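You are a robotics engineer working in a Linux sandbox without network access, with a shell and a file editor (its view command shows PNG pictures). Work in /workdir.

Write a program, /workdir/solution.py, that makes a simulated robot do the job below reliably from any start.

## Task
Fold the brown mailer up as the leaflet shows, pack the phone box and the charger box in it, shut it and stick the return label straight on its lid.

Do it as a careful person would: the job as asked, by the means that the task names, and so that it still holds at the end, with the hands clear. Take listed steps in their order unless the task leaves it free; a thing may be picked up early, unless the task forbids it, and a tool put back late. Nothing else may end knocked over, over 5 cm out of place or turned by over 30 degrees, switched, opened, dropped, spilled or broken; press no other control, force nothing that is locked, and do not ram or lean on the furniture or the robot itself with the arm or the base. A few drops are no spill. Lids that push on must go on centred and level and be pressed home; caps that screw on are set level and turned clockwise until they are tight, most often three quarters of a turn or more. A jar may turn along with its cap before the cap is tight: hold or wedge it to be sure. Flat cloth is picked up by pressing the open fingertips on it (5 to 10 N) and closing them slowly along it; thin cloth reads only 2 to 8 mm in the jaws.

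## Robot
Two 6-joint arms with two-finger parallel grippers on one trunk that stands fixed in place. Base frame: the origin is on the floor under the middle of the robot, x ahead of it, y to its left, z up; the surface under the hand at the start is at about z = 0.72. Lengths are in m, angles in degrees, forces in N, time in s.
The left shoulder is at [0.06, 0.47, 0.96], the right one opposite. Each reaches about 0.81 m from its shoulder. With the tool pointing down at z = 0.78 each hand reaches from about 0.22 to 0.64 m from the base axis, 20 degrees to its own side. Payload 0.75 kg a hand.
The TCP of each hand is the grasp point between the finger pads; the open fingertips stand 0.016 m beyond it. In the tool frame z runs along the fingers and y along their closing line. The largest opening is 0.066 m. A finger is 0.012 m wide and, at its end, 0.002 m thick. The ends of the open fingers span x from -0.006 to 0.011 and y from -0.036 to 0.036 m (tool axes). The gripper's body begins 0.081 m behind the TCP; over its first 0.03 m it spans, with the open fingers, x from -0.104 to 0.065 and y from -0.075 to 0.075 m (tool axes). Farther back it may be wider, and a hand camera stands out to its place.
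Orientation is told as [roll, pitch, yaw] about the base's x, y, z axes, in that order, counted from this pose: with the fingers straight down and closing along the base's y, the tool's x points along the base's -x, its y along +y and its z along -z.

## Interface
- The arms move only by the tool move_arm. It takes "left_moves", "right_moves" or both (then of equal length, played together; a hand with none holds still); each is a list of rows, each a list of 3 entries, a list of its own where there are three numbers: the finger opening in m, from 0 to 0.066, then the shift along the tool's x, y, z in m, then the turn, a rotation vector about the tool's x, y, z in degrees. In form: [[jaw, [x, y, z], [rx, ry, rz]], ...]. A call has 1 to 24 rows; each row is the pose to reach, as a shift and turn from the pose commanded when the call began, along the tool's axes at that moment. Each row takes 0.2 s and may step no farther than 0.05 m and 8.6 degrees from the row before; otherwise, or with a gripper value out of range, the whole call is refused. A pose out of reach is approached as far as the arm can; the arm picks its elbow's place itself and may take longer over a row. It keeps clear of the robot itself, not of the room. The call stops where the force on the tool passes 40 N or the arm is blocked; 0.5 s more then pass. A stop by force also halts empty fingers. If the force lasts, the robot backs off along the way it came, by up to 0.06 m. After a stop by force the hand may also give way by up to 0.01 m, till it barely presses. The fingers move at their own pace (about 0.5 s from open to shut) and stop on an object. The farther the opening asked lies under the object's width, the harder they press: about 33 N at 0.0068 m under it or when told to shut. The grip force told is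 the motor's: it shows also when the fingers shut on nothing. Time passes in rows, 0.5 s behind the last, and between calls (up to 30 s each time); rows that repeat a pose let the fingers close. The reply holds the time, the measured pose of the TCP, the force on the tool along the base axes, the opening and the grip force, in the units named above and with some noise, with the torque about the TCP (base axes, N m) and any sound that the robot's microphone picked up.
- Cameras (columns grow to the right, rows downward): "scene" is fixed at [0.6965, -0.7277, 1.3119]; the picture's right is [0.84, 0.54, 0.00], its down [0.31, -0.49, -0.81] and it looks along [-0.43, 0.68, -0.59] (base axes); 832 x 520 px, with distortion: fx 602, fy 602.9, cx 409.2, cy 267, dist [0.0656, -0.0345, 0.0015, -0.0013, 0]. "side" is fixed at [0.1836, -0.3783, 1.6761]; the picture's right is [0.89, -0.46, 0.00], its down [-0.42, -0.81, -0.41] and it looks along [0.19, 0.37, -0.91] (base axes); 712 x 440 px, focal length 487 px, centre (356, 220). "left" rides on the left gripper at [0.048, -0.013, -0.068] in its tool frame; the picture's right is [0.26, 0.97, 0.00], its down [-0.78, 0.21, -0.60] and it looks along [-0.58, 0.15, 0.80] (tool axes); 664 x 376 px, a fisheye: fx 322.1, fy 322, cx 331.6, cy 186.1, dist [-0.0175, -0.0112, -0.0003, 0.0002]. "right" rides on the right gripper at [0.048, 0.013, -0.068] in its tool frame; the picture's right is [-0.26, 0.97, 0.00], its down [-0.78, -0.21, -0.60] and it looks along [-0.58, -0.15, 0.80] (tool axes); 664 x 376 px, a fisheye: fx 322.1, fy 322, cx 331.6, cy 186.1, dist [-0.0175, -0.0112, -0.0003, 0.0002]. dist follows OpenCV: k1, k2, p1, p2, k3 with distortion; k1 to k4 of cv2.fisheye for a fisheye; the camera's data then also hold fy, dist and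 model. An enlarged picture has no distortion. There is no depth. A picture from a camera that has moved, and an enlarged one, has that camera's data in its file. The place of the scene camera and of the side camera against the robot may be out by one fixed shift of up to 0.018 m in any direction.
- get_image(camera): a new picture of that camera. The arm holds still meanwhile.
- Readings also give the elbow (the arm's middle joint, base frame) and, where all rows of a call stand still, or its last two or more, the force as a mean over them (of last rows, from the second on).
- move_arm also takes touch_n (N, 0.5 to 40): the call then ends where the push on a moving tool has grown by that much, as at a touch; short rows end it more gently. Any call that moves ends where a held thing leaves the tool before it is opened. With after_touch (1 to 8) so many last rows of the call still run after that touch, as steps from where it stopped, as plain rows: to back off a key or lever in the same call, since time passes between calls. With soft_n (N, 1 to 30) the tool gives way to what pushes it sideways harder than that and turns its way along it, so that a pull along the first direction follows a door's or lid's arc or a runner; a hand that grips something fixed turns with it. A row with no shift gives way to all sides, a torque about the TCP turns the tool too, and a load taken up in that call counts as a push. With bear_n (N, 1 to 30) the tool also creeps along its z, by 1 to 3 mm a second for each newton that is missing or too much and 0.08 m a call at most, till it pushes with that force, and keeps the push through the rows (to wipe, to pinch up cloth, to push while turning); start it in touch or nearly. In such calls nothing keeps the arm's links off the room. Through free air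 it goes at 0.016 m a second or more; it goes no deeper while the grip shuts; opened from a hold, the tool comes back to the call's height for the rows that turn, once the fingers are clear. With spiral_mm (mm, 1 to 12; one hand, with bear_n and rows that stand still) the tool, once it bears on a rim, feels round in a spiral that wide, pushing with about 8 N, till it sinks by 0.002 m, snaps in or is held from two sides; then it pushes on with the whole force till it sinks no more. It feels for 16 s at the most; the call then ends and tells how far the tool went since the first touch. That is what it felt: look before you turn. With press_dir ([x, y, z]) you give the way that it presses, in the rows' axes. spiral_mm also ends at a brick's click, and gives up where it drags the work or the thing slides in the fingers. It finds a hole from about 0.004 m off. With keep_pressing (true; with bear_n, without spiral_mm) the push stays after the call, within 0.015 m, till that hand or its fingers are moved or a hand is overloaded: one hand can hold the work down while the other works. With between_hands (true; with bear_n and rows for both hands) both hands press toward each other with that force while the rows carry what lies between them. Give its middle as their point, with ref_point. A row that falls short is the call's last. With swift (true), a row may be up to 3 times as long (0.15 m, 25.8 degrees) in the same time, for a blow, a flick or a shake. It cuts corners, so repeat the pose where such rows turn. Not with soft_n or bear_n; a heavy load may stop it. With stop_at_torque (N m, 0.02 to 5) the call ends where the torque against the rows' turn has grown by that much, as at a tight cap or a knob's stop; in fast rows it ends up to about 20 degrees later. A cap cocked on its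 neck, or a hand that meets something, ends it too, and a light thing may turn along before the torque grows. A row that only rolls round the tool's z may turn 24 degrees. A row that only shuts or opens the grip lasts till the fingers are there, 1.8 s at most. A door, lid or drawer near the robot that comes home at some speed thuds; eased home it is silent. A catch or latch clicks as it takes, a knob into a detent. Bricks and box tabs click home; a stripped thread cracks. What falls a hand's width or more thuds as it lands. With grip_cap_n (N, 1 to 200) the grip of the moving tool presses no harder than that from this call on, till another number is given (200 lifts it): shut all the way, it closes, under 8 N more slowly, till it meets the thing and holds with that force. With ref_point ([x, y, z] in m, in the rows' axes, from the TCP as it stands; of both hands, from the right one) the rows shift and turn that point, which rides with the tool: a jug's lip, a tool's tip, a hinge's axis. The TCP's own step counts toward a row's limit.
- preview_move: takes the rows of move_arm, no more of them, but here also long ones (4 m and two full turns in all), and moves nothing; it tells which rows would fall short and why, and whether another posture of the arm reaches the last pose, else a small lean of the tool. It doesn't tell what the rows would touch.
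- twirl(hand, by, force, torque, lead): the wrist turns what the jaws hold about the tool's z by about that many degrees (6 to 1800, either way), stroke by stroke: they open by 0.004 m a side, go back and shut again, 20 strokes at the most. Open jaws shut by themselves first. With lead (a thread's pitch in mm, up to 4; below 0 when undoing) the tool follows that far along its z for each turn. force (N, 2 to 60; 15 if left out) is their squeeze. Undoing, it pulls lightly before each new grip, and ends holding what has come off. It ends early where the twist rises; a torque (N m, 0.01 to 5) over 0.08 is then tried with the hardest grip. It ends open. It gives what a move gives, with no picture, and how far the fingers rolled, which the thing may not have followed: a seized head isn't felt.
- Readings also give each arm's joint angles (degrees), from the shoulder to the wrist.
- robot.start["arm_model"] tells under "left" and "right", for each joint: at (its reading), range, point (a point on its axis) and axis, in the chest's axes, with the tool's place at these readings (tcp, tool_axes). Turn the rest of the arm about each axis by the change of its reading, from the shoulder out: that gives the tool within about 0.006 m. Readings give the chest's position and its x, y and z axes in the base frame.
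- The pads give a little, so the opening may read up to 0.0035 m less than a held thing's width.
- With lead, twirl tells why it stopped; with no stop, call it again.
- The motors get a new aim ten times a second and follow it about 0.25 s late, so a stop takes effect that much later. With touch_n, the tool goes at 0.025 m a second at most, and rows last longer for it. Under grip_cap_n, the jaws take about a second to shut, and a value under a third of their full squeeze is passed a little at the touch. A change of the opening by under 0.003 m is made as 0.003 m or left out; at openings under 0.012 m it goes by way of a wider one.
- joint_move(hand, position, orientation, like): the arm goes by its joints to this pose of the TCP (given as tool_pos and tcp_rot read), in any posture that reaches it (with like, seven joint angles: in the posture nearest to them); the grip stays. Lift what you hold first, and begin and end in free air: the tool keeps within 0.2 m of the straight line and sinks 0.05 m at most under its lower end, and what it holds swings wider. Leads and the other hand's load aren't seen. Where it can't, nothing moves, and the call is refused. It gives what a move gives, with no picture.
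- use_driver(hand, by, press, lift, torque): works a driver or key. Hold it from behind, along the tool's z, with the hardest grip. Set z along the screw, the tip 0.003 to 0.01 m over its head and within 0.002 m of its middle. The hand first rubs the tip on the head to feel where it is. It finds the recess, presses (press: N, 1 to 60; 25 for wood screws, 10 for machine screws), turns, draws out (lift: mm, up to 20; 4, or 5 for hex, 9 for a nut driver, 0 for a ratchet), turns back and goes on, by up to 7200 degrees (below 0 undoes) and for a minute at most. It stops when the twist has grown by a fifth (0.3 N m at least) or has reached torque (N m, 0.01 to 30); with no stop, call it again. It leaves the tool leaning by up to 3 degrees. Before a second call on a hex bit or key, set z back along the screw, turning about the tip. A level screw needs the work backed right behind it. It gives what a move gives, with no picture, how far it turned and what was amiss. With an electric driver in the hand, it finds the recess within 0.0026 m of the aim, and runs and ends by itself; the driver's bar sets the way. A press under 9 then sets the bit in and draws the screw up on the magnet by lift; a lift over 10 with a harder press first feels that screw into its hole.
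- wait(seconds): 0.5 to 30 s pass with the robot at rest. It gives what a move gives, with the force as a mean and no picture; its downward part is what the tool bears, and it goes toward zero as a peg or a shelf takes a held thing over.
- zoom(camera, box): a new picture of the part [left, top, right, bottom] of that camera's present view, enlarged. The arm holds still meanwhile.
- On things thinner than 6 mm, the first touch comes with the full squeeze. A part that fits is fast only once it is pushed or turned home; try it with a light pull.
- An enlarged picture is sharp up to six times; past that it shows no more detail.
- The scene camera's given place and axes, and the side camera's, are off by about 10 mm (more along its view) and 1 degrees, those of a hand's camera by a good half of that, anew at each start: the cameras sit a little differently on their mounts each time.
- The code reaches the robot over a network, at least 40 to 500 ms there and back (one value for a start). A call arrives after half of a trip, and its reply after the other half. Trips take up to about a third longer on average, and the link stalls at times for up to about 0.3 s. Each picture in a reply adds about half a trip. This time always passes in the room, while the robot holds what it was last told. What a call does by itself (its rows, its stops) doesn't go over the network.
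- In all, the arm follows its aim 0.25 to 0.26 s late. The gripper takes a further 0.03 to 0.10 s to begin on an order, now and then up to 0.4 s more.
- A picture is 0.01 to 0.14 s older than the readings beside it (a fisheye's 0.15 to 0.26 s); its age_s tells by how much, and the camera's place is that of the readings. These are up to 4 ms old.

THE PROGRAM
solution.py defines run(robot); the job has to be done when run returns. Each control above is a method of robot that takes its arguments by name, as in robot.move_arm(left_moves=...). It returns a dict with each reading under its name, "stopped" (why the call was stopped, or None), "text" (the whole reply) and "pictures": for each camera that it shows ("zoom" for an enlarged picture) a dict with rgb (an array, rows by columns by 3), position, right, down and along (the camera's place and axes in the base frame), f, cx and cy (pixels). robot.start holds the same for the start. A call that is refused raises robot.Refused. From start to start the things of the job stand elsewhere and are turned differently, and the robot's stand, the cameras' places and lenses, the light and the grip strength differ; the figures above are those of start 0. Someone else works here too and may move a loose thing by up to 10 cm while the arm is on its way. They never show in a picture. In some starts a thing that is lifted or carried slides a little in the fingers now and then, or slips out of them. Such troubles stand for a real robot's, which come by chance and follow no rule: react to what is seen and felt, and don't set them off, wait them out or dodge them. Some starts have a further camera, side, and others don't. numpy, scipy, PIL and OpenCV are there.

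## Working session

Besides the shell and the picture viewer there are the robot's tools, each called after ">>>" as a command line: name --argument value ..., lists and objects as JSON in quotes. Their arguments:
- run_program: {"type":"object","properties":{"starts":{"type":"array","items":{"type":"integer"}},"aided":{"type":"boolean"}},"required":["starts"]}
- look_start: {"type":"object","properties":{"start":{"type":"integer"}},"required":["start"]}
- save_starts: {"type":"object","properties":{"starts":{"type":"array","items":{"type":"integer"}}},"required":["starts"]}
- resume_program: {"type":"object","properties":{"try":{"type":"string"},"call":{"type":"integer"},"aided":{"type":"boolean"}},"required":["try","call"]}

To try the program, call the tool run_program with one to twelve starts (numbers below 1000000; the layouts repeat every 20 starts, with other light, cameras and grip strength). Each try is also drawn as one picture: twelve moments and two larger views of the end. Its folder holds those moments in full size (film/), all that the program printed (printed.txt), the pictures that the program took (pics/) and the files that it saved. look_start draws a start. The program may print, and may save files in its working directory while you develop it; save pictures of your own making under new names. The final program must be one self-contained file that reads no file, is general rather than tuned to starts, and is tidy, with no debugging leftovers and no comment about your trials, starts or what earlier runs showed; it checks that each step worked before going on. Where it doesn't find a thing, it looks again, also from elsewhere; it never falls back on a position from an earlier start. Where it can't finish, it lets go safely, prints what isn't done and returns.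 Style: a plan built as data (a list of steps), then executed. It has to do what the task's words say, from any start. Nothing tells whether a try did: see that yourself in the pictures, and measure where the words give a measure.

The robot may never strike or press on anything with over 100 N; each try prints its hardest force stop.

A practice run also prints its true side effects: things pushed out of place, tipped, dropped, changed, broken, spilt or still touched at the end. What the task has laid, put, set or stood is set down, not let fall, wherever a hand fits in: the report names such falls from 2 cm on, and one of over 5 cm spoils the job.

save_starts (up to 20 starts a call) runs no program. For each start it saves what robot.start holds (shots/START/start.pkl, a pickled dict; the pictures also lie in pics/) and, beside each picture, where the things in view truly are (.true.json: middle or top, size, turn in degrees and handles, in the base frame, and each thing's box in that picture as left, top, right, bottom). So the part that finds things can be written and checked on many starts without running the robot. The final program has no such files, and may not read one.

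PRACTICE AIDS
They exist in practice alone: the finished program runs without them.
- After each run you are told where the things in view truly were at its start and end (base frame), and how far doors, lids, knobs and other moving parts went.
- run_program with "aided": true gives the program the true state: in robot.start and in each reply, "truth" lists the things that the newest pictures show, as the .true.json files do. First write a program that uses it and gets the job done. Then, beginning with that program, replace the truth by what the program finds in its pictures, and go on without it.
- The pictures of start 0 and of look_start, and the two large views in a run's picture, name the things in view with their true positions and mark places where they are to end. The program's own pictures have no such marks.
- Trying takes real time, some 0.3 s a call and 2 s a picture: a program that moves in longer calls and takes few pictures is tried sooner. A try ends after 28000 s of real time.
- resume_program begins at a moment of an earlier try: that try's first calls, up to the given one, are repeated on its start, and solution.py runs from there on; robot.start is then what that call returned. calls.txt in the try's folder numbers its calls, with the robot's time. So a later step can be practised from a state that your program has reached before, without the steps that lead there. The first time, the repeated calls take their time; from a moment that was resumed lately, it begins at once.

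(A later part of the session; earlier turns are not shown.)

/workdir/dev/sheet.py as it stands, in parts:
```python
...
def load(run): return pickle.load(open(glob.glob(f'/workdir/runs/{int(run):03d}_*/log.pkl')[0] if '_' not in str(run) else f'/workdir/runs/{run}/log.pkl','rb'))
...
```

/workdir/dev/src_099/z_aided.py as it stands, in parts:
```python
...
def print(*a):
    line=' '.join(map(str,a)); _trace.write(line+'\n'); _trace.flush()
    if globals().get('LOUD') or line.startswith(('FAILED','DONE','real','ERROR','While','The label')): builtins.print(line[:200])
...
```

```bash
cd /workdir; cat dev/ld.py | head -40; sed -n '/^def peel_stroke/,$p' src/f_strokes.py
```

```text
import sys,os,pickle,glob,json
sys.path.insert(0,'/workdir/dev')
from sheet import load,sheet
for _f in 'a_math b_arms c_model d_vision e_calib f_strokes g_room h_job'.split(): exec(compile(open(f'/workdir/src/{_f}.py').read(),_f,'exec'))
np.set_printoptions(precision=3,suppress=True,linewidth=170)
def calls(run): return pickle.load(open(glob.glob(f'/workdir/runs/{run}/calls.pkl')[0],'rb'))
def ck(run,i): return pickle.load(open(glob.glob(f'/workdir/runs/{run}/ck{i:02d}.pkl')[0],'rb'))
def tips(run,t0,t1,i,sides=(1,-1)):
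    st=ck(run,i); arms={s:Arm(n) for s,n in ((1,'left'),(-1,'right')) if s in sides}
    for s in arms: arms[s].calibration=st['cal'][s]
    for n,name,tag,kw,r in calls(run):
        if t0<=r['time']<=t1:
            out=''
            for s,a in arms.items():
                a.update(r); out+=f" {a.name[0]} {(apply(inv(st['job']['box'])@a.pose(),TIP)*1e3).round(1)} F{np.round(r[a.name+'_contact_force'])} w{a.width*1e3:.1f}"
            print(n,round(r['time']),out)
def peel_stroke(hold, slope, flip):
    """Take the label by the end that overhangs the feeder, in a frame under the label's middle."""
    way = label_grip((-LABEL_END, 0, 74.5 + 10 * np.tan(rad(slope))), slope, hold, 28)
    before = aside(way, 26)
    return (move('turn', before.but((0, 0, 80)), flip=flip) + move('go', before, step=15, hold=1) + move('settle')
            + move('go', way, step=8, hold=1) + move('settle') + move('go', way.but(jaw=0), hold=5)
            + move('go', way.but((0, 0, 25), jaw=0), step=5) + move('go', way.but((0, 0, 90), jaw=0), step=15))


def show_stroke(hold, flip, v=22):
    """Hold the label over the lid, and bring the other hand's camera to face it."""
    way, viewer = label_grip((-15, v, 136), 38, hold, 0), Way((70, -v + 5, 165), lean(-6, 22, 180), 66)
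    return (move('turn', way.but((0, 0, 25)), flip=flip) + move('go', way, step=12, hold=1) + move('settle')
            + move('turn', viewer.but((-30, 150, 0)), who=OTHER, flip=False) + move('go', viewer, who=OTHER, hold=1))


def stick_stroke(hold, v=22):
    """Lay the label on the lid, far end first; the other hand pins it while the fingers slide out."""
    ways = [label_grip((u, v, 61 + max(z, hold.turn / 4.5)), slope, hold, 0) for u, z, slope in (
        (-15, 75, 38), (-15, 50, 38), (-19, 40, 37), (-24, 28, 35), (-28, 16, 33), (-30, 10, 32))]
    pin, free = Way((22, -v, 61), lean(12, 25, 270)), ways[-1].but(jaw=10)
    return (move('go', Way((40, 150, 165), lean(-6, 22, 180), 66), who=OTHER)
            + move('go', *ways[:2], step=12, hold=1) + move('settle')
            + move('go', *ways[2:], step=4, hold=1) + press(pin, 9, OTHER) + move('go', free, hold=4)
            + move('go', aside(free, 24), step=3, hold=1) + move('go', aside(free, 28).but((0, 0, 70)), step=15)
            + release(pin, OTHER))


def smooth_stroke(v=22):
    """Dab the label down all over with both fingertips."""
    dabs = [Way((0, v + across, 61), lean(0, 15, 270), jaw)
            for jaw, across in ((18, 15), (18, -15), (58, -15), (58, 15))]
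    stroke = reach(dabs[0].but((0, 0, 60)), dabs[0].but((0, 0, 8)))
    for dab in dabs:
        stroke += move('go', dab.but((0, 0, 8)), dab, dab.but(push=(0, 0, -10)), step=6, hold=2)
        stroke += move('go', dab, dab.but((0, 0, 10)), step=8)
    return stroke + leave(dabs[-1].but((0, 0, 70)))
```

```bash
cd /workdir; cat > dev/w8.py <<'E'
import pickle,glob,re,sys,numpy as np
rows=[]
for d in sorted(glob.glob('/workdir/runs/*_start*')):
    n=int(d.split('/')[-1][:3])
    if n<88: continue
    try: tr=open(d+'/trace.txt').read()
    except Exception: continue
    m=re.findall(r'hold \[(.*?)\] \[(.*?)\]',tr)
    if not m or 'DONE' not in tr: continue
    sk=re.findall(r'skew (-?\d\S*)',tr)
    L=pickle.load(open(d+'/log.pkl','rb'))
    t=L[-1]['truth']
    lab=t.get('return label'); box=t.get('brown mailer')
    if not lab: continue
    if not rows: print(lab,box)
    key=[k for k in lab if 'turn' in k or 'yaw' in k][0]
    e=(lab[key]-box[key]+90)%180-90
    rows.append(1)
    print(d.split('/')[-1],m[-1][0].split()[0],'|',m[-1][1],'| seen',[round(float(s),1) for s in sk],'| true',round(e,1),'box',box[key])
E
python3 dev/w8.py
```

```text
{'name': 'return label', 'centre': [0.404, -0.01, 0.78], 'size': [0.06, 0.08, 0.0], 'yaw': -80.0, 'tilt': 2, 'foot_top_z': [0.778, 0.782]} {'name': 'brown mailer', 'centre': [0.402, 0.013, 0.721], 'size': [0.196, 0.113, 0.003], 'yaw': -82.0, 'tilt': 0, 'foot_top_z': [0.72, 0.723]}
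095_start21 45. | 43.4 -0.9  6.8 | seen [4.8, 4.7] | true 2.0 box -82.0
095_start24 0. | -0.6  4.3 -2.8 | seen [-2.8, -2.5] | true -1.0 box -80.0
095_start25 0. | -0.4  4.3 -3.8 | seen [2.0, 1.8] | true 0.0 box -83.0
095_start27 0. | -0.3 -1.1 -3.8 | seen [1.6, -2.6] | true 0.0 box -91.0
095_start29 0. | -0.9  0.8 -2.5 | seen [-3.1, -2.5] | true -1.0 box -74.0
095_start30 0. | -1.4  3.1 -2.4 | seen [1.6, 1.6] | true -1.0 box -88.0
095_start31 0. |  0.  -0.4 -2.5 | seen [2.1, 2.7] | true 0.0 box -89.0
096_start32 0. |  0.   3.  -4.4 | seen [-0.9, -0.9] | true 1.0 box -89.0
096_start33 75. | 75.   0.  16.7 | seen [1.5, 1.9] | true -1.0 box -88.0
096_start35 0. | -1.3  1.6 -1.4 | seen [2.1, 2.8] | true 0.0 box -89.0
096_start36 0. |  0.9  3.  -2.3 | seen [2.3, 2.4] | true 1.0 box -90.0
096_start39 0. |  0.   2.4 -3.7 | seen [2.5, -2.3] | true 1.0 box -82.0
096_start43 0. | -0.1  2.1 -3.8 | seen [2.2, 1.8] | true 0.0 box -89.0
096_start46 0. | -1.   4.8 -3.9 | seen [2.3, 2.0] | true 0.0 box -82.0
096_start48 15. | 25.4 -5.7 -4.1 | seen [1.3, 1.3] | true 0.0 box -84.0
096_start54 90. | 90.6 -0.4 19.9 | seen [2.3, -2.0] | true 0.0 box -73.0
097_start42 0. | -2.1  2.3 -1.3 | seen [1.5, 1.7] | true 0.0 box -82.0
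097_start50 0. | -2.3  2.1 -5.9 | seen [1.1, 1.1] | true -1.0 box -89.0
097_start53 75. | 77.4 -1.8 15.6 | seen [5.0, 5.2] | true 4.0 box -89.0
097_start58 0. |  0.   2.6 -1.2 | seen [2.9, 2.8] | true 1.0 box -73.0
097_start59 0. |  0.4  1.8 -4.5 | seen [1.9, -2.2] | true 0.0 box -80.0
097_start60 0. | -0.3 -0.2 -2.6 | seen [-1.7, -1.6] | true 1.0 box -90.0
097_start68 15. | 14.2 -1.1  0.6 | seen [-1.5, -2.3] | true -1.0 box -89.0
097_start80 0. |  0.3 -0.8 -4.8 | seen [1.7, 2.0] | true 1.0 box -101.0
098_start57 0 | -0.3  0.9 -1.5 | seen [1.3, 0.9] | true 0.0 box -80.0
099_start61 45. | 44.9 -3.4  6.9 | seen [1.0, -2.5] | true -1.0 box -81.0
099_start62 0. | -0.3  0.3 -2.7 | seen [2.2, -2.2] | true 0.0 box -93.0
099_start63 0. | -1.1  5.1 -3.3 | seen [-2.0, 1.0] | true 0.0 box -93.0
099_start73 75. | 76.1  0.6 12.1 | seen [3.3, 3.4] | true 1.0 box -90.0
099_start74 90. | 89.5 -1.2 19.3 | seen [1.7, 1.7] | true -1.0 box -72.0
099_start77 0. |  0.   1.6 -0.9 | seen [1.8, 2.1] | true -1.0 box -89.0
099_start78 0. | -0.5  6.5 -4.2 | seen [1.1, 1.1] | true -1.0 box -90.0
099_start81 45. | 45.2 -4.1  6.3 | seen [2.3, 1.3] | true -1.0 box -81.0
099_start93 75. | 73.7  0.1 10.8 | seen [-2.5, -2.0] | true 0.0 box -91.0
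102_start100 0. | -0.5 -1.6 -2.6 | seen [1.2, -2.2] | true -1.0 box -98.0
102_start102 0. | -2.   3.8 -3.  | seen [-4.0, -3.9] | true -1.0 box -86.0
102_start104 0. |  0.   1.5 -3.  | seen [2.7, 3.8] | true 1.0 box -78.0
102_start105 0. | -2.1  5.3 -1.6 | seen [1.3, 1.4] | true -1.0 box -82.0
102_start106 0. |  1.2 -0.2 -4.9 | seen [2.4, 2.4] | true 0.0 box -79.0
102_start107 0. | -2.4  3.2 -4.4 | seen [-2.6, -3.2] | true -1.0 box -89.0
102_start109 0. | -1.4  2.8 -2.5 | seen [2.1, 1.8] | true 0.0 box -76.0
102_start110 0. |  0.  -0.8 -2.  | seen [2.0, 2.0] | true 1.0 box -89.0
102_start119 0. |  1.5 -0.3 -1.3 | seen [1.9, -2.2] | true 0.0 box -80.0
105_start111 0. |  0.5  1.3 -5.3 | seen [2.8, -1.7] | true 0.0 box -89.0
105_start112 0. |  0.2  1.6 -3.8 | seen [2.8, 2.5] | true 0.0 box -88.0
105_start113 75. | 76.6 -2.2 14.7 | seen [4.3, -0.1] | true 3.0 box -88.0
105_start114 90. | 92.3  2.3 17.3 | seen [4.6, 4.5] | true 3.0 box -72.0
105_start115 0. |  0.1  1.5 -1.2 | seen [1.5, 2.5] | true 1.0 box -91.0
105_start116 0. | -2.3  3.1 -5.6 | seen [0.9, 1.1] | true -1.0 box -90.0
105_start117 0. |  0.3  3.1 -0.3 | seen [2.6, 2.5] | true 1.0 box -90.0
105_start118 0. | -0.8  2.5 -2.4 | seen [1.9, 2.0] | true 0.0 box -88.0
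105_start121 45. | 44.   1.3  7.  | seen [1.3, 1.4] | true -1.0 box -81.0
105_start128 15. | 25.1 -6.8 -1.6 | seen [1.6, 0.9] | true -1.0 box -88.0
```

```bash
cd /workdir/src; cat a_math.py b_arms.py
```

```text
"""Fold the brown mailer, pack both boxes in it, shut it and stick the return label on.

The job is a list of steps (PLAN). A step is carried out by strokes, which are lists of hand
moves in the mailer's frame, and is checked with the hand cameras before the next one begins.
Lengths are in metres in the base frame and in millimetres in the mailer's frame, where u runs
from the front wall to the lid, v to the left and z up.
"""
import re
from collections import namedtuple
from itertools import product

import cv2
import numpy as np
from scipy.optimize import least_squares
from scipy.spatial import cKDTree

TABLE = 0.72
SIDES = {'left': 1, 'right': -1}
UP = np.array([0., 0., 1.])
DOWN = np.diag([-1., 1., -1.])              # the tool pointing down, closing along y
TIP = np.array([0.0025, 0., 0.016])         # the fingertips in the tool frame
norm, rad, deg = np.linalg.norm, np.radians, np.degrees


class Trouble(Exception):
    """Something went wrong that another attempt may mend."""


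# ---------------------------------------------------------------- geometry

def unit(v):
    return np.asarray(v, float) / norm(v)


def rot(vector):
    """The rotation matrix of a rotation vector."""
    return cv2.Rodrigues(np.asarray(vector, float))[0]


def rotvec(R):
    """The rotation vector of a rotation matrix."""
    w = np.array([R[2, 1] - R[1, 2], R[0, 2] - R[2, 0], R[1, 0] - R[0, 1]]) / 2
    s, c = norm(w), (np.trace(R) - 1) / 2
    if s < 1e-6 and c < 0:
        return cv2.Rodrigues(np.ascontiguousarray(R))[0].ravel()
    return w * (np.arctan2(s, c) / s if s > 1e-9 else 1)


def rx(a):
    c, s = np.cos(a), np.sin(a)
    return np.array([[1, 0, 0], [0, c, -s], [0, s, c]])


def ry(a):
    c, s = np.cos(a), np.sin(a)
    return np.array([[c, 0, s], [0, 1, 0], [-s, 0, c]])


def rz(a):
    c, s = np.cos(a), np.sin(a)
    return np.array([[c, -s, 0], [s, c, 0], [0, 0, 1]])


def pose(p, R=np.eye(3)):
    T = np.eye(4)
    T[:3, :3], T[:3, 3] = R, p
    return T


def inv(T):
    return pose(-T[:3, :3].T @ T[:3, 3], T[:3, :3].T)


def apply(T, points):
    return np.asarray(points) @ T[:3, :3].T + T[:3, 3]


def twist(x):
    return pose(x[:3], rot(x[3:6]))


def blend(A, B, t):
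    """The pose a share t of the way from A to B."""
    turn = rotvec(A[:3, :3].T @ B[:3, :3])
    return pose(A[:3, 3] + t * (B[:3, 3] - A[:3, 3]), A[:3, :3] @ rot(t * turn))


def apart(A, B):
    """Distance and angle (degrees) between two poses."""
    return norm(A[:3, 3] - B[:3, 3]), deg(norm(rotvec(A[:3, :3].T @ B[:3, :3])))


def planar(x, y, yaw, z=TABLE):
    return pose([x, y, z], rz(yaw))


def xy_yaw(T):
    return np.array([T[0, 3], T[1, 3], np.arctan2(T[1, 0] - T[0, 1], T[0, 0] + T[1, 1])])


def askew(A, B):
    """The angle (degrees) by which one oblong lies turned from another."""
    return (deg(xy_yaw(inv(B) @ A)[2]) + 90) % 180 - 90


def at_tip(p, R, offset=TIP):
    """The tool pose that puts the fingertips at p."""
    return pose(np.asarray(p) - R @ offset, R)


def lean(u=0, v=0, spin=0):
    """A hand leaning toward +v, then toward +u. At spin 0 it closes along v, camera toward -u."""
    return ry(rad(u)) @ rx(-rad(v)) @ rz(rad(spin)) @ DOWN


def tool(wrist, closing):
    """A hand whose wrist lies in one direction and whose fingers close along the other."""
    z = -unit(wrist)
    y = unit(closing - z * (z @ closing))
    return np.c_[np.cross(y, z), y, z]


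# ---------------------------------------------------------------- arm kinematics

LIMITS = rad([[-175, 175], [-104, 70], [2, 178], [-175, 175], [-105, 126], [-175, 175]])
UPPER_ARM, FOREARM, WRIST = np.array([0.0596, 0, 0.3]), 0.3, 0.1997
STIFFNESS = np.array([60., 245., 220., 12., 37., 12.])      # N m per radian
FRICTION = rad([0.25, 0.67, 0.45, 0.15, 0.12, 0.3])         # how far each joint trails its aim


def shoulder(side):
    return np.array([0.06, 0.47 * side, 0.96])


def links(side, q):
    """The tool pose, and a point and the axis of each joint."""
    S, R1 = shoulder(side), rz(-side * q[0])
    R2 = R1 @ ry(q[1])
    R3 = R2 @ ry(q[2])
    R4 = R3 @ rz(-side * q[3])
    R = R4 @ ry(q[4]) @ rz(-side * q[5])
    elbow = S + R2 @ UPPER_ARM
    wrist = elbow + R3[:, 2] * FOREARM
    axes = [-side * UP, R1[:, 1], R1[:, 1], -side * R3[:, 2], R4[:, 1], -side * R[:, 2]]
    points = [S, S, elbow, wrist, wrist, wrist]
    return pose(wrist + R[:, 2] * WRIST, R), np.array(points), np.array(axes)


def fk(side, q):
    return links(side, q)[0]


def jacobian(side, q, offset):
    """How a point of the tool moves with each joint."""
    T, points, axes = links(side, q)
    return np.cross(axes, apply(T, offset) - points).T


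def gravity(side, q):
    """The torque of the arm's weight on each joint."""
    T, P, A = links(side, q)
    centres = np.array([(P[1] + P[2]) / 2, (P[2] + P[4]) / 2, apply(T, [0, 0, -0.11])])
    mass = np.array([[1, 1, 1]] * 2 + [[0, 1, 1]] + [[0, 0, 1]] * 3) * [0.8, 0.9, 0.9]
    arm = centres[None] - P[:, None]
    return -9.81 * (mass * (arm[..., 1] * A[:, :1] - arm[..., 0] * A[:, 1:2])).sum(1)


def sag(side, q):
    """How far each joint gives way to the arm's weight."""
    return rad([0, 0.14, 0.14, 0, 0.1, 0]) * gravity(side, q)


def postures(side, T):
    """Joint angles for a pose, with the wrist bent the usual way and flipped."""
    d = T[:3, 3] - T[:3, 2] * WRIST - shoulder(side)
    azimuth, upper = np.arctan2(d[1], d[0]), norm(UPPER_ARM)
    crook = np.arctan2(UPPER_ARM[0], UPPER_ARM[2])
    bend = np.arccos(np.clip((d @ d - upper ** 2 - FOREARM ** 2) / (2 * upper * FOREARM), -1, 1))
    lift = (np.arctan2(np.hypot(d[0], d[1]), d[2]) - crook
            - np.arctan2(FOREARM * np.sin(bend), upper + FOREARM * np.cos(bend)))
    M = (rz(azimuth) @ ry(lift + bend + crook)).T @ T[:3, :3]
    return [np.array([-side * azimuth, lift, bend + crook,
                      -side * np.arctan2(s * M[1, 2], s * M[0, 2]),
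                      s * np.arccos(np.clip(M[2, 2], -1, 1)),
                      -side * np.arctan2(s * M[2, 1], -s * M[2, 0])]) for s in (1, -1)]


def ik(side, T, near):
    """The joint angles for a pose that lie nearest to the given ones."""
    both = postures(side, T)
    for q in both:
        q[[3, 5]] += 2 * np.pi * np.round((near - q)[[3, 5]] / (2 * np.pi))
    return min(both, key=lambda q: norm(q - near))


def leeway(q):
    """Degrees left before a joint's limit, the stretched elbow or the straight wrist."""
    gaps = deg(np.minimum(q - LIMITS[:, 0], LIMITS[:, 1] - q)) + [0, 0, 0, 7, 0, 5]
    return min(gaps.min(), deg(q[2]) - 22, deg(abs(q[4])) - 5)


# ---------------------------------------------------------------- cameras

def camera_pose(camera):
    u, _, v = np.linalg.svd(np.array([camera['right'], camera['down'], camera['along']]).T)
    return pose(camera['position'], u @ v)


def project(camera, T, points):
    """Pixels of base-frame points, with the camera at pose T."""
    d, k = (np.asarray(points) - T[:3, 3]) @ T[:3, :3], camera.get('dist')
    if camera.get('model') == 'fisheye':
        r = np.hypot(d[..., 0], d[..., 1]) + 1e-12
        t = np.minimum(np.arctan2(r, d[..., 2]), 1.6)
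        gain = t * np.polyval([*k[3::-1], 1], t * t) / r
        x, y = d[..., 0] * gain, d[..., 1] * gain
    else:
        x, y = (d[..., i] / np.maximum(d[..., 2], 1e-4) for i in (0, 1))
        if k is not None:
            r2 = np.minimum(x * x + y * y, 1.5)
            gain = np.polyval([k[4], k[1], k[0], 1], r2)
            x, y = (x * gain + 2 * k[2] * x * y + k[3] * (r2 + 2 * x * x),
                    y * gain + k[2] * (r2 + 2 * y * y) + 2 * k[3] * x * y)
    return np.stack([x * camera['f'] + camera['cx'], y * camera.get('fy', camera['f']) + camera['cy']], -1)


def sample(image, pixels):
    x, y = (np.float32(pixels[..., i]) for i in (0, 1))
    return cv2.remap(image, x, y, cv2.INTER_LINEAR, borderMode=cv2.BORDER_REPLICATE)


# ---------------------------------------------------------------- driving the arms

Aim = namedtuple('Aim', 'pose jaw push')
Row = namedtuple('Row', 'command aim q')
RAISED = rad([20, -15, 125])                # shoulder and elbow angles at which the wrist can turn any way


class Arm:
    """One arm: its readings, its calibration and what it was last told."""

    def __init__(self, name):
        self.name, self.side = name, SIDES[name]
        self.calibration = np.zeros(21)     # camera mount, joint offsets, give under weight, shoulder mount
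        self.trailing, self.trim, self.rise, self.contact = np.zeros(6), np.zeros(6), 0, TIP
        self.read = self.q = self.width = self.grip = self.row = None

    def update(self, reply):
        roll, pitch, yaw = rad(reply[self.name + '_tcp_rot'])
        self.read = pose(reply[self.name + '_tool_pos'], rz(yaw) @ ry(pitch) @ rx(roll) @ DOWN)
        self.q = rad(reply[self.name + '_joint angles'])[[0, 1, 3, 4, 5, 6]]
        self.width, self.grip = reply[self.name + '_gripper_width'], reply[self.name + '_grasp_force']

    def error(self, q, calibration=None):
        """What takes a pose as read to the true pose."""
        c = self.calibration if calibration is None else calibration
        offsets, mount = c[6:12].copy(), pose(shoulder(self.side))
        offsets[[1, 2, 4]] += c[12:15] * gravity(self.side, q)[[1, 2, 4]]
        return mount @ twist(c[15:]) @ inv(mount) @ fk(self.side, q + offsets) @ inv(fk(self.side, q))

    def pose(self):
        """The true pose of the tool."""
        return self.error(self.q) @ self.read

    def miss(self):
        """From the fingertips to where they are meant to be."""
        return apply(self.row.aim.pose, self.contact) - apply(self.pose(), self.contact)

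    def relax(self):
        self.trim, self.rise = np.zeros(6), 0

    def nudge(self):
        """Lean each joint's command a little harder against its friction, toward the aim."""
        miss = self.row.q - ik(self.side, self.read, self.q)
        miss = np.clip(miss, -0.015, 0.015) * (np.abs(miss) > rad(0.06))
        trailing = np.where(miss * self.trailing < 0, 0.5 * np.sign(miss), self.trailing) + 0.9 * miss / FRICTION
        self.trailing = np.clip(trailing, -1, 1)
        self.trim = self.trim + (trailing - self.trailing) * FRICTION

    def stay(self, jaw):
        """Take the command to be the one that keeps the arm where it is."""
        borne = fk(self.side, self.q - 0.8 * sag(self.side, self.q)) @ inv(fk(self.side, self.q))
        self.row = Row(borne @ self.read, Aim(self.pose(), jaw, np.zeros(3)), self.q)

    def solve(self, T, near):
        """Joint angles for a true pose. At a limit of the wrist, the fingertips still get there."""
        q = ik(self.side, T, near)
        for _ in range(2):
            target = inv(self.error(q)) @ T
            q = ik(self.side, target, q)
        allowed = np.clip(q, LIMITS[:, 0] + 0.02, LIMITS[:, 1] - 0.02)
        if np.abs(allowed - q)[3:].max() > rad(15) or q[1] > LIMITS[1, 1] + rad(6) or q[2] < rad(12):
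            raise Trouble(f'a pose is out of the {self.name} arm\'s reach')
        if (allowed != q)[3:].any():
            q[3:] = allowed[3:]
            for _ in range(3):
                miss = apply(target, self.contact) - apply(fk(self.side, q), self.contact)
                q[:3] += np.linalg.solve(jacobian(self.side, q, self.contact)[:, :3], miss)
        return q

    def plan(self, aim, before):
        """The row for an aim, allowing for the joints' sag, friction and give."""
        q = self.solve(aim.pose, before)
        self.trailing = np.clip(self.trailing + (q - before) / rad(0.15), -1, 1)
        give = jacobian(self.side, q, self.contact).T @ aim.push / STIFFNESS
        return Row(fk(self.side, q - sag(self.side, q) + FRICTION * self.trailing + self.trim + give), aim, q)


def between(a, b, t):
    return Aim(blend(a.pose, b.pose, t), a.jaw + t * (b.jaw - a.jaw), a.push + t * (b.push - a.push))


class Driver:
    """Moves the arms through true poses."""

    def __init__(self, robot):
        self.robot, self.clicks = robot, 0
        self.arms = {side: Arm(name) for name, side in SIDES.items()}
        self.take(robot.wait(seconds=0.5))
        for arm in self.arms.values():
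            arm.stay(arm.width)

    def take(self, reply):
        for arm in self.arms.values():
            arm.update(reply)
        self.clicks += str(reply.get('heard')).count('click')
        return reply

    def move(self, ways, step=30, turn=7, hold=0, **options):
        """Lead each arm through its list of aims, by at most step mm and turn degrees a row."""
        rows = {arm: [arm.row] for arm in ways}
        for aims in zip(*ways.values()):
            legs = [(arm, rows[arm][-1].aim, aim) for arm, aim in zip(ways, aims)]
            count = int(np.ceil(max(max(*np.divide(apart(a.pose, b.pose), (step / 1e3, turn)),
                                        norm(b.push - a.push) / 4, 1) for _, a, b in legs) - 1e-6))
            for arm, a, b in legs:
                for t in np.arange(1, count + 1) / count:
                    rows[arm].append(arm.plan(between(a, b, t), rows[arm][-1].q))
        queue = list(zip(*rows.values()))[1:]
        self.play(list(ways), queue + queue[-1:] * hold, options)

    def play(self, arms, queue, options):
        """Play rows in as many calls as they need."""
        for _ in range(len(queue) + 4):
            queue = self.send(arms, queue, options)
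            if not queue:
                return
        raise Trouble('an arm is kept from its way')

    def send(self, arms, queue, options):
        """Play one call's worth of rows and return those that are left.

        The rows go on after a grip has slid off, or after a jolt to the hand that holds the work down.
        """
        i, last = 0, [arm.row for arm in arms]
        while i < min(len(queue), 24):
            if any(max(np.divide(apart(a.command, b.command), (0.049, 8.4))) > 1 for a, b in zip(last, queue[i])):
                queue.insert(i, [b._replace(command=blend(a.command, b.command, 0.5)) for a, b in zip(last, queue[i])])
            else:
                i, last = i + 1, queue[i]
        moves = {}
        for k, arm in enumerate(arms):
            steps = [(rows[k].aim.jaw, inv(arm.row.command) @ rows[k].command) for rows in queue[:i]]
            moves[arm.name + '_moves'] = [[float(np.clip(jaw, 0, 0.066)), T[:3, 3].tolist(),
                                           deg(rotvec(T[:3, :3])).tolist()] for jaw, T in steps]
        reply = self.take(self.robot.move_arm(**moves, **options))
        stopped = str(reply['stopped'] or '')
        short = re.findall(r'(\w+) hand out of reach.*?row (\d+).*?short by ([\d.]+)', reply['text'])
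        i = min(map(int, [i, *re.findall(r'row (\d+)', stopped)[:1], *(row for _, row, _ in short)]))
        for arm, row in zip(arms, queue[i - 1]):
            arm.row = row
            for _, _, distance in (entry for entry in short if entry[0] == arm.name):
                arm.stay(row.aim.jaw)
                if float(distance) > 0.03:
                    raise Trouble(f'the {arm.name} arm falls short')
        if not stopped:
            return queue[i:]
        holders = [(arm, arm.row.aim) for arm in self.arms.values() if arm not in arms and arm.row.aim.push.any()]
        self.halt()
        for arm, aim in holders:
            self.move({arm: [aim._replace(push=0.85 * aim.push)]})
        if 'held thing' in stopped or any(arm.name in stopped for arm, _ in holders):
            return queue[i - 1:]
        raise Trouble(stopped)

    def halt(self):
        """After a stop both arms stand where they are."""
        for arm in self.arms.values():
            arm.stay(arm.row.aim.jaw)

    @staticmethod
    def attempt(action, *arguments, **options):
        """Tell whether an action ran to its end."""
        try:
            action(*arguments, **options)
        except Trouble:
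            return False
        return True

    def settle(self, arms):
        """Trim the commands until the fingertips are where they are meant to be, or are plainly blocked."""
        misses = []
        for _ in range(6):
            off = [arm for arm in arms if norm(arm.miss()) > 0.0012]
            misses.append(max(norm(arm.miss()) for arm in arms))
            if not off or len(misses) > 2 and min(misses[-3:]) > max(0.003, 0.8 * misses[-3]):
                return
            for arm in off:
                arm.nudge()
            self.move({arm: [arm.row.aim] for arm in off}, hold=1)

    def swing(self, arm, aim, flip=False):
        """Go to an aim by the joints, with the wrist bent the usual way or flipped; if need be, by a detour."""
        arm.relax()
        if abs(aim.jaw - arm.row.aim.jaw) > 0.002:
            self.move({arm: [arm.row.aim._replace(jaw=aim.jaw)]})
        if self.by_joints(arm, aim, flip):
            return
        aside = pose([0, 0.08 * arm.side, 0.07])
        self.move({arm: [arm.row.aim._replace(pose=aside @ arm.row.aim.pose)]})
        near = aim._replace(pose=aside @ aim.pose)
        if not self.by_joints(arm, near, flip):
            self.detour(arm, near, flip)
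        self.move({arm: [aim]})

    def detour(self, arm, aim, flip):
        """Go to an aim by way of a raised posture, in which the wrist is rolled and then bent over."""
        start, goal = arm.q, arm.solve(aim.pose, postures(arm.side, aim.pose)[flip])
        raised = [np.r_[RAISED, rolled[3], rad(31) * np.sign(bent[4]), rolled[5]]
                  for rolled, bent in ((start, start), (goal, start), (goal, goal))]
        path = [q for a, b in zip([start] + raised, raised + [goal])
                for q in np.linspace(a, b, int(np.abs(b - a).max() / rad(7)) + 2)[1:]]
        rows = [Row(fk(arm.side, q), aim._replace(pose=arm.error(q) @ fk(arm.side, q)), q) for q in path]
        self.play([arm], [[row] for row in rows], {})

    def by_joints(self, arm, aim, flip):
        """Try one joint move to an aim, and tell whether it got there."""
        row = arm.plan(aim, postures(arm.side, aim.pose)[flip])
        trailing, M = np.sign(row.q - arm.q), row.command[:3, :3] @ DOWN
        angles = [np.arctan2(M[2, 1], M[2, 2]), -np.arcsin(M[2, 0]), np.arctan2(M[1, 0], M[0, 0])]
        try:
            reply = self.take(self.robot.joint_move(
                hand=arm.name, position=row.command[:3, 3].tolist(), orientation=deg(angles).tolist(),
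                like=np.insert(deg(row.q), 2, 0).tolist()))
        except self.robot.Refused:
            return False
        arm.row, arm.trailing = row, trailing
        if reply['stopped']:
            self.halt()
            if 'held thing' not in reply['stopped']:
                raise Trouble(reply['stopped'])
        return not reply['stopped']

    def wait(self, seconds):
        self.take(self.robot.wait(seconds=seconds))

    def photos(self, *arms):
        """Views of these hands' cameras, once the arms have come to rest."""
        self.wait(0.6)
        return [View(self.robot.get_image(camera=arm.name)['pictures'][arm.name], arm) for arm in arms]

    # The verbs of a stroke.

    def perform(self, stroke, side, frame, goal=None):
        """Play a stroke in a frame. A tow takes that frame to the goal."""
        for who, verb, ways, options in stroke:
            arms = [self.arms[w * side] for w in who]
            if verb == 'tow':
                frame = self.tow(arms, frame, goal, **options)
            else:
                getattr(self, 'do_' + verb)(arms, frame, *ways, **options)

    @staticmethod
    def aim(arm, frame, way):
        arm.contact = way.offset(arm.side)
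        push = frame[:3, :3] @ np.multiply(way.push, (1, arm.side, 1))
        return Aim(pose(arm.rise * UP) @ frame @ way.pose(arm.side), way.grip / 1e3, push)

    def tow(self, arms, start, goal, squeeze=0, drag=0, slip=0, **options):
        """Carry the hands along with a frame, pressing toward each other or against a drag. Returns where it ends."""
        ways, rest = {}, {}
        shifts = [blend(start, goal, t) @ inv(start) for t in np.linspace(0, 1 + slip, 7)]
        for arm, other in zip(arms, arms[::-1]):
            aim, tip = arm.row.aim, apply(arm.row.aim.pose, TIP)
            gap, travel = (apply(other.row.aim.pose, TIP) - tip) * (1, 1, 0), apply(shifts[1], tip) - tip
            push = aim.push + squeeze * gap / (norm(gap) + 1e-9) + drag * travel / (norm(travel) + 0.001)
            ways[arm] = [Aim(D @ aim.pose, aim.jaw, D[:3, :3] @ push) for D in shifts]
            rest[arm] = [ways[arm][-1]._replace(push=aim.push)]
        self.move(ways, hold=1, **options)
        self.move(rest, hold=1)
        return shifts[-1] @ start

    def do_go(self, arms, frame, *ways, **options):
        self.move({arm: [self.aim(arm, frame, way) for way in ways] for arm in arms}, **options)

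    def do_turn(self, arms, frame, way, flip):
        for arm in arms:
            self.swing(arm, self.aim(arm, frame, way), flip)

    def do_settle(self, arms, _):
        self.settle(arms)

    def do_relax(self, arms, _):
        for arm in arms:
            arm.relax()

    def do_ground(self, arms, _):
        """Count heights from the surface that the fingertips now bear on."""
        for arm in arms:
            arm.rise = np.clip(arm.rise - arm.miss()[2], -0.004, 0.004)

    def do_dwell(self, _, __, seconds):
        self.wait(seconds)

    def do_feel(self, arms, _, least, most):
        """Check the width (mm) of what the fingers hold."""
        for arm in arms:
            if not least <= arm.width * 1e3 <= most:
                raise Trouble(f'the {arm.name} hand does not hold what it should')

    def do_arrive(self, arms, _, within):
        """Check that the fingertips have got to their aim."""
        for arm in arms:
            if norm(arm.miss()) * 1e3 > within:
                raise Trouble(f'something is in the {arm.name} hand\'s way')

    def do_if(self, arms, frame, test, then):
        if test(self, arms[0]):
            self.perform(then, arms[0].side, frame)

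    def do_pinch(self, arms, frame, first, *ways):
        """Close gently on an edge, and follow the waypoints with the opening that was felt."""
        self.do_go(arms, frame, first.but(grip=first.jaw - 5, push=first.push), hold=3, grip_cap_n=7)
        extra = np.clip(arms[0].width * 1e3 - first.jaw, -5, 5)
        ways = [way.but(jaw=way.jaw + extra, grip=way.jaw + extra - 5, push=way.push) for way in ways]
        self.do_go(arms, frame, *ways, turn=8, hold=1)
        self.do_go(arms, frame, ways[-1].but((0, 0, 2)), hold=1)
```

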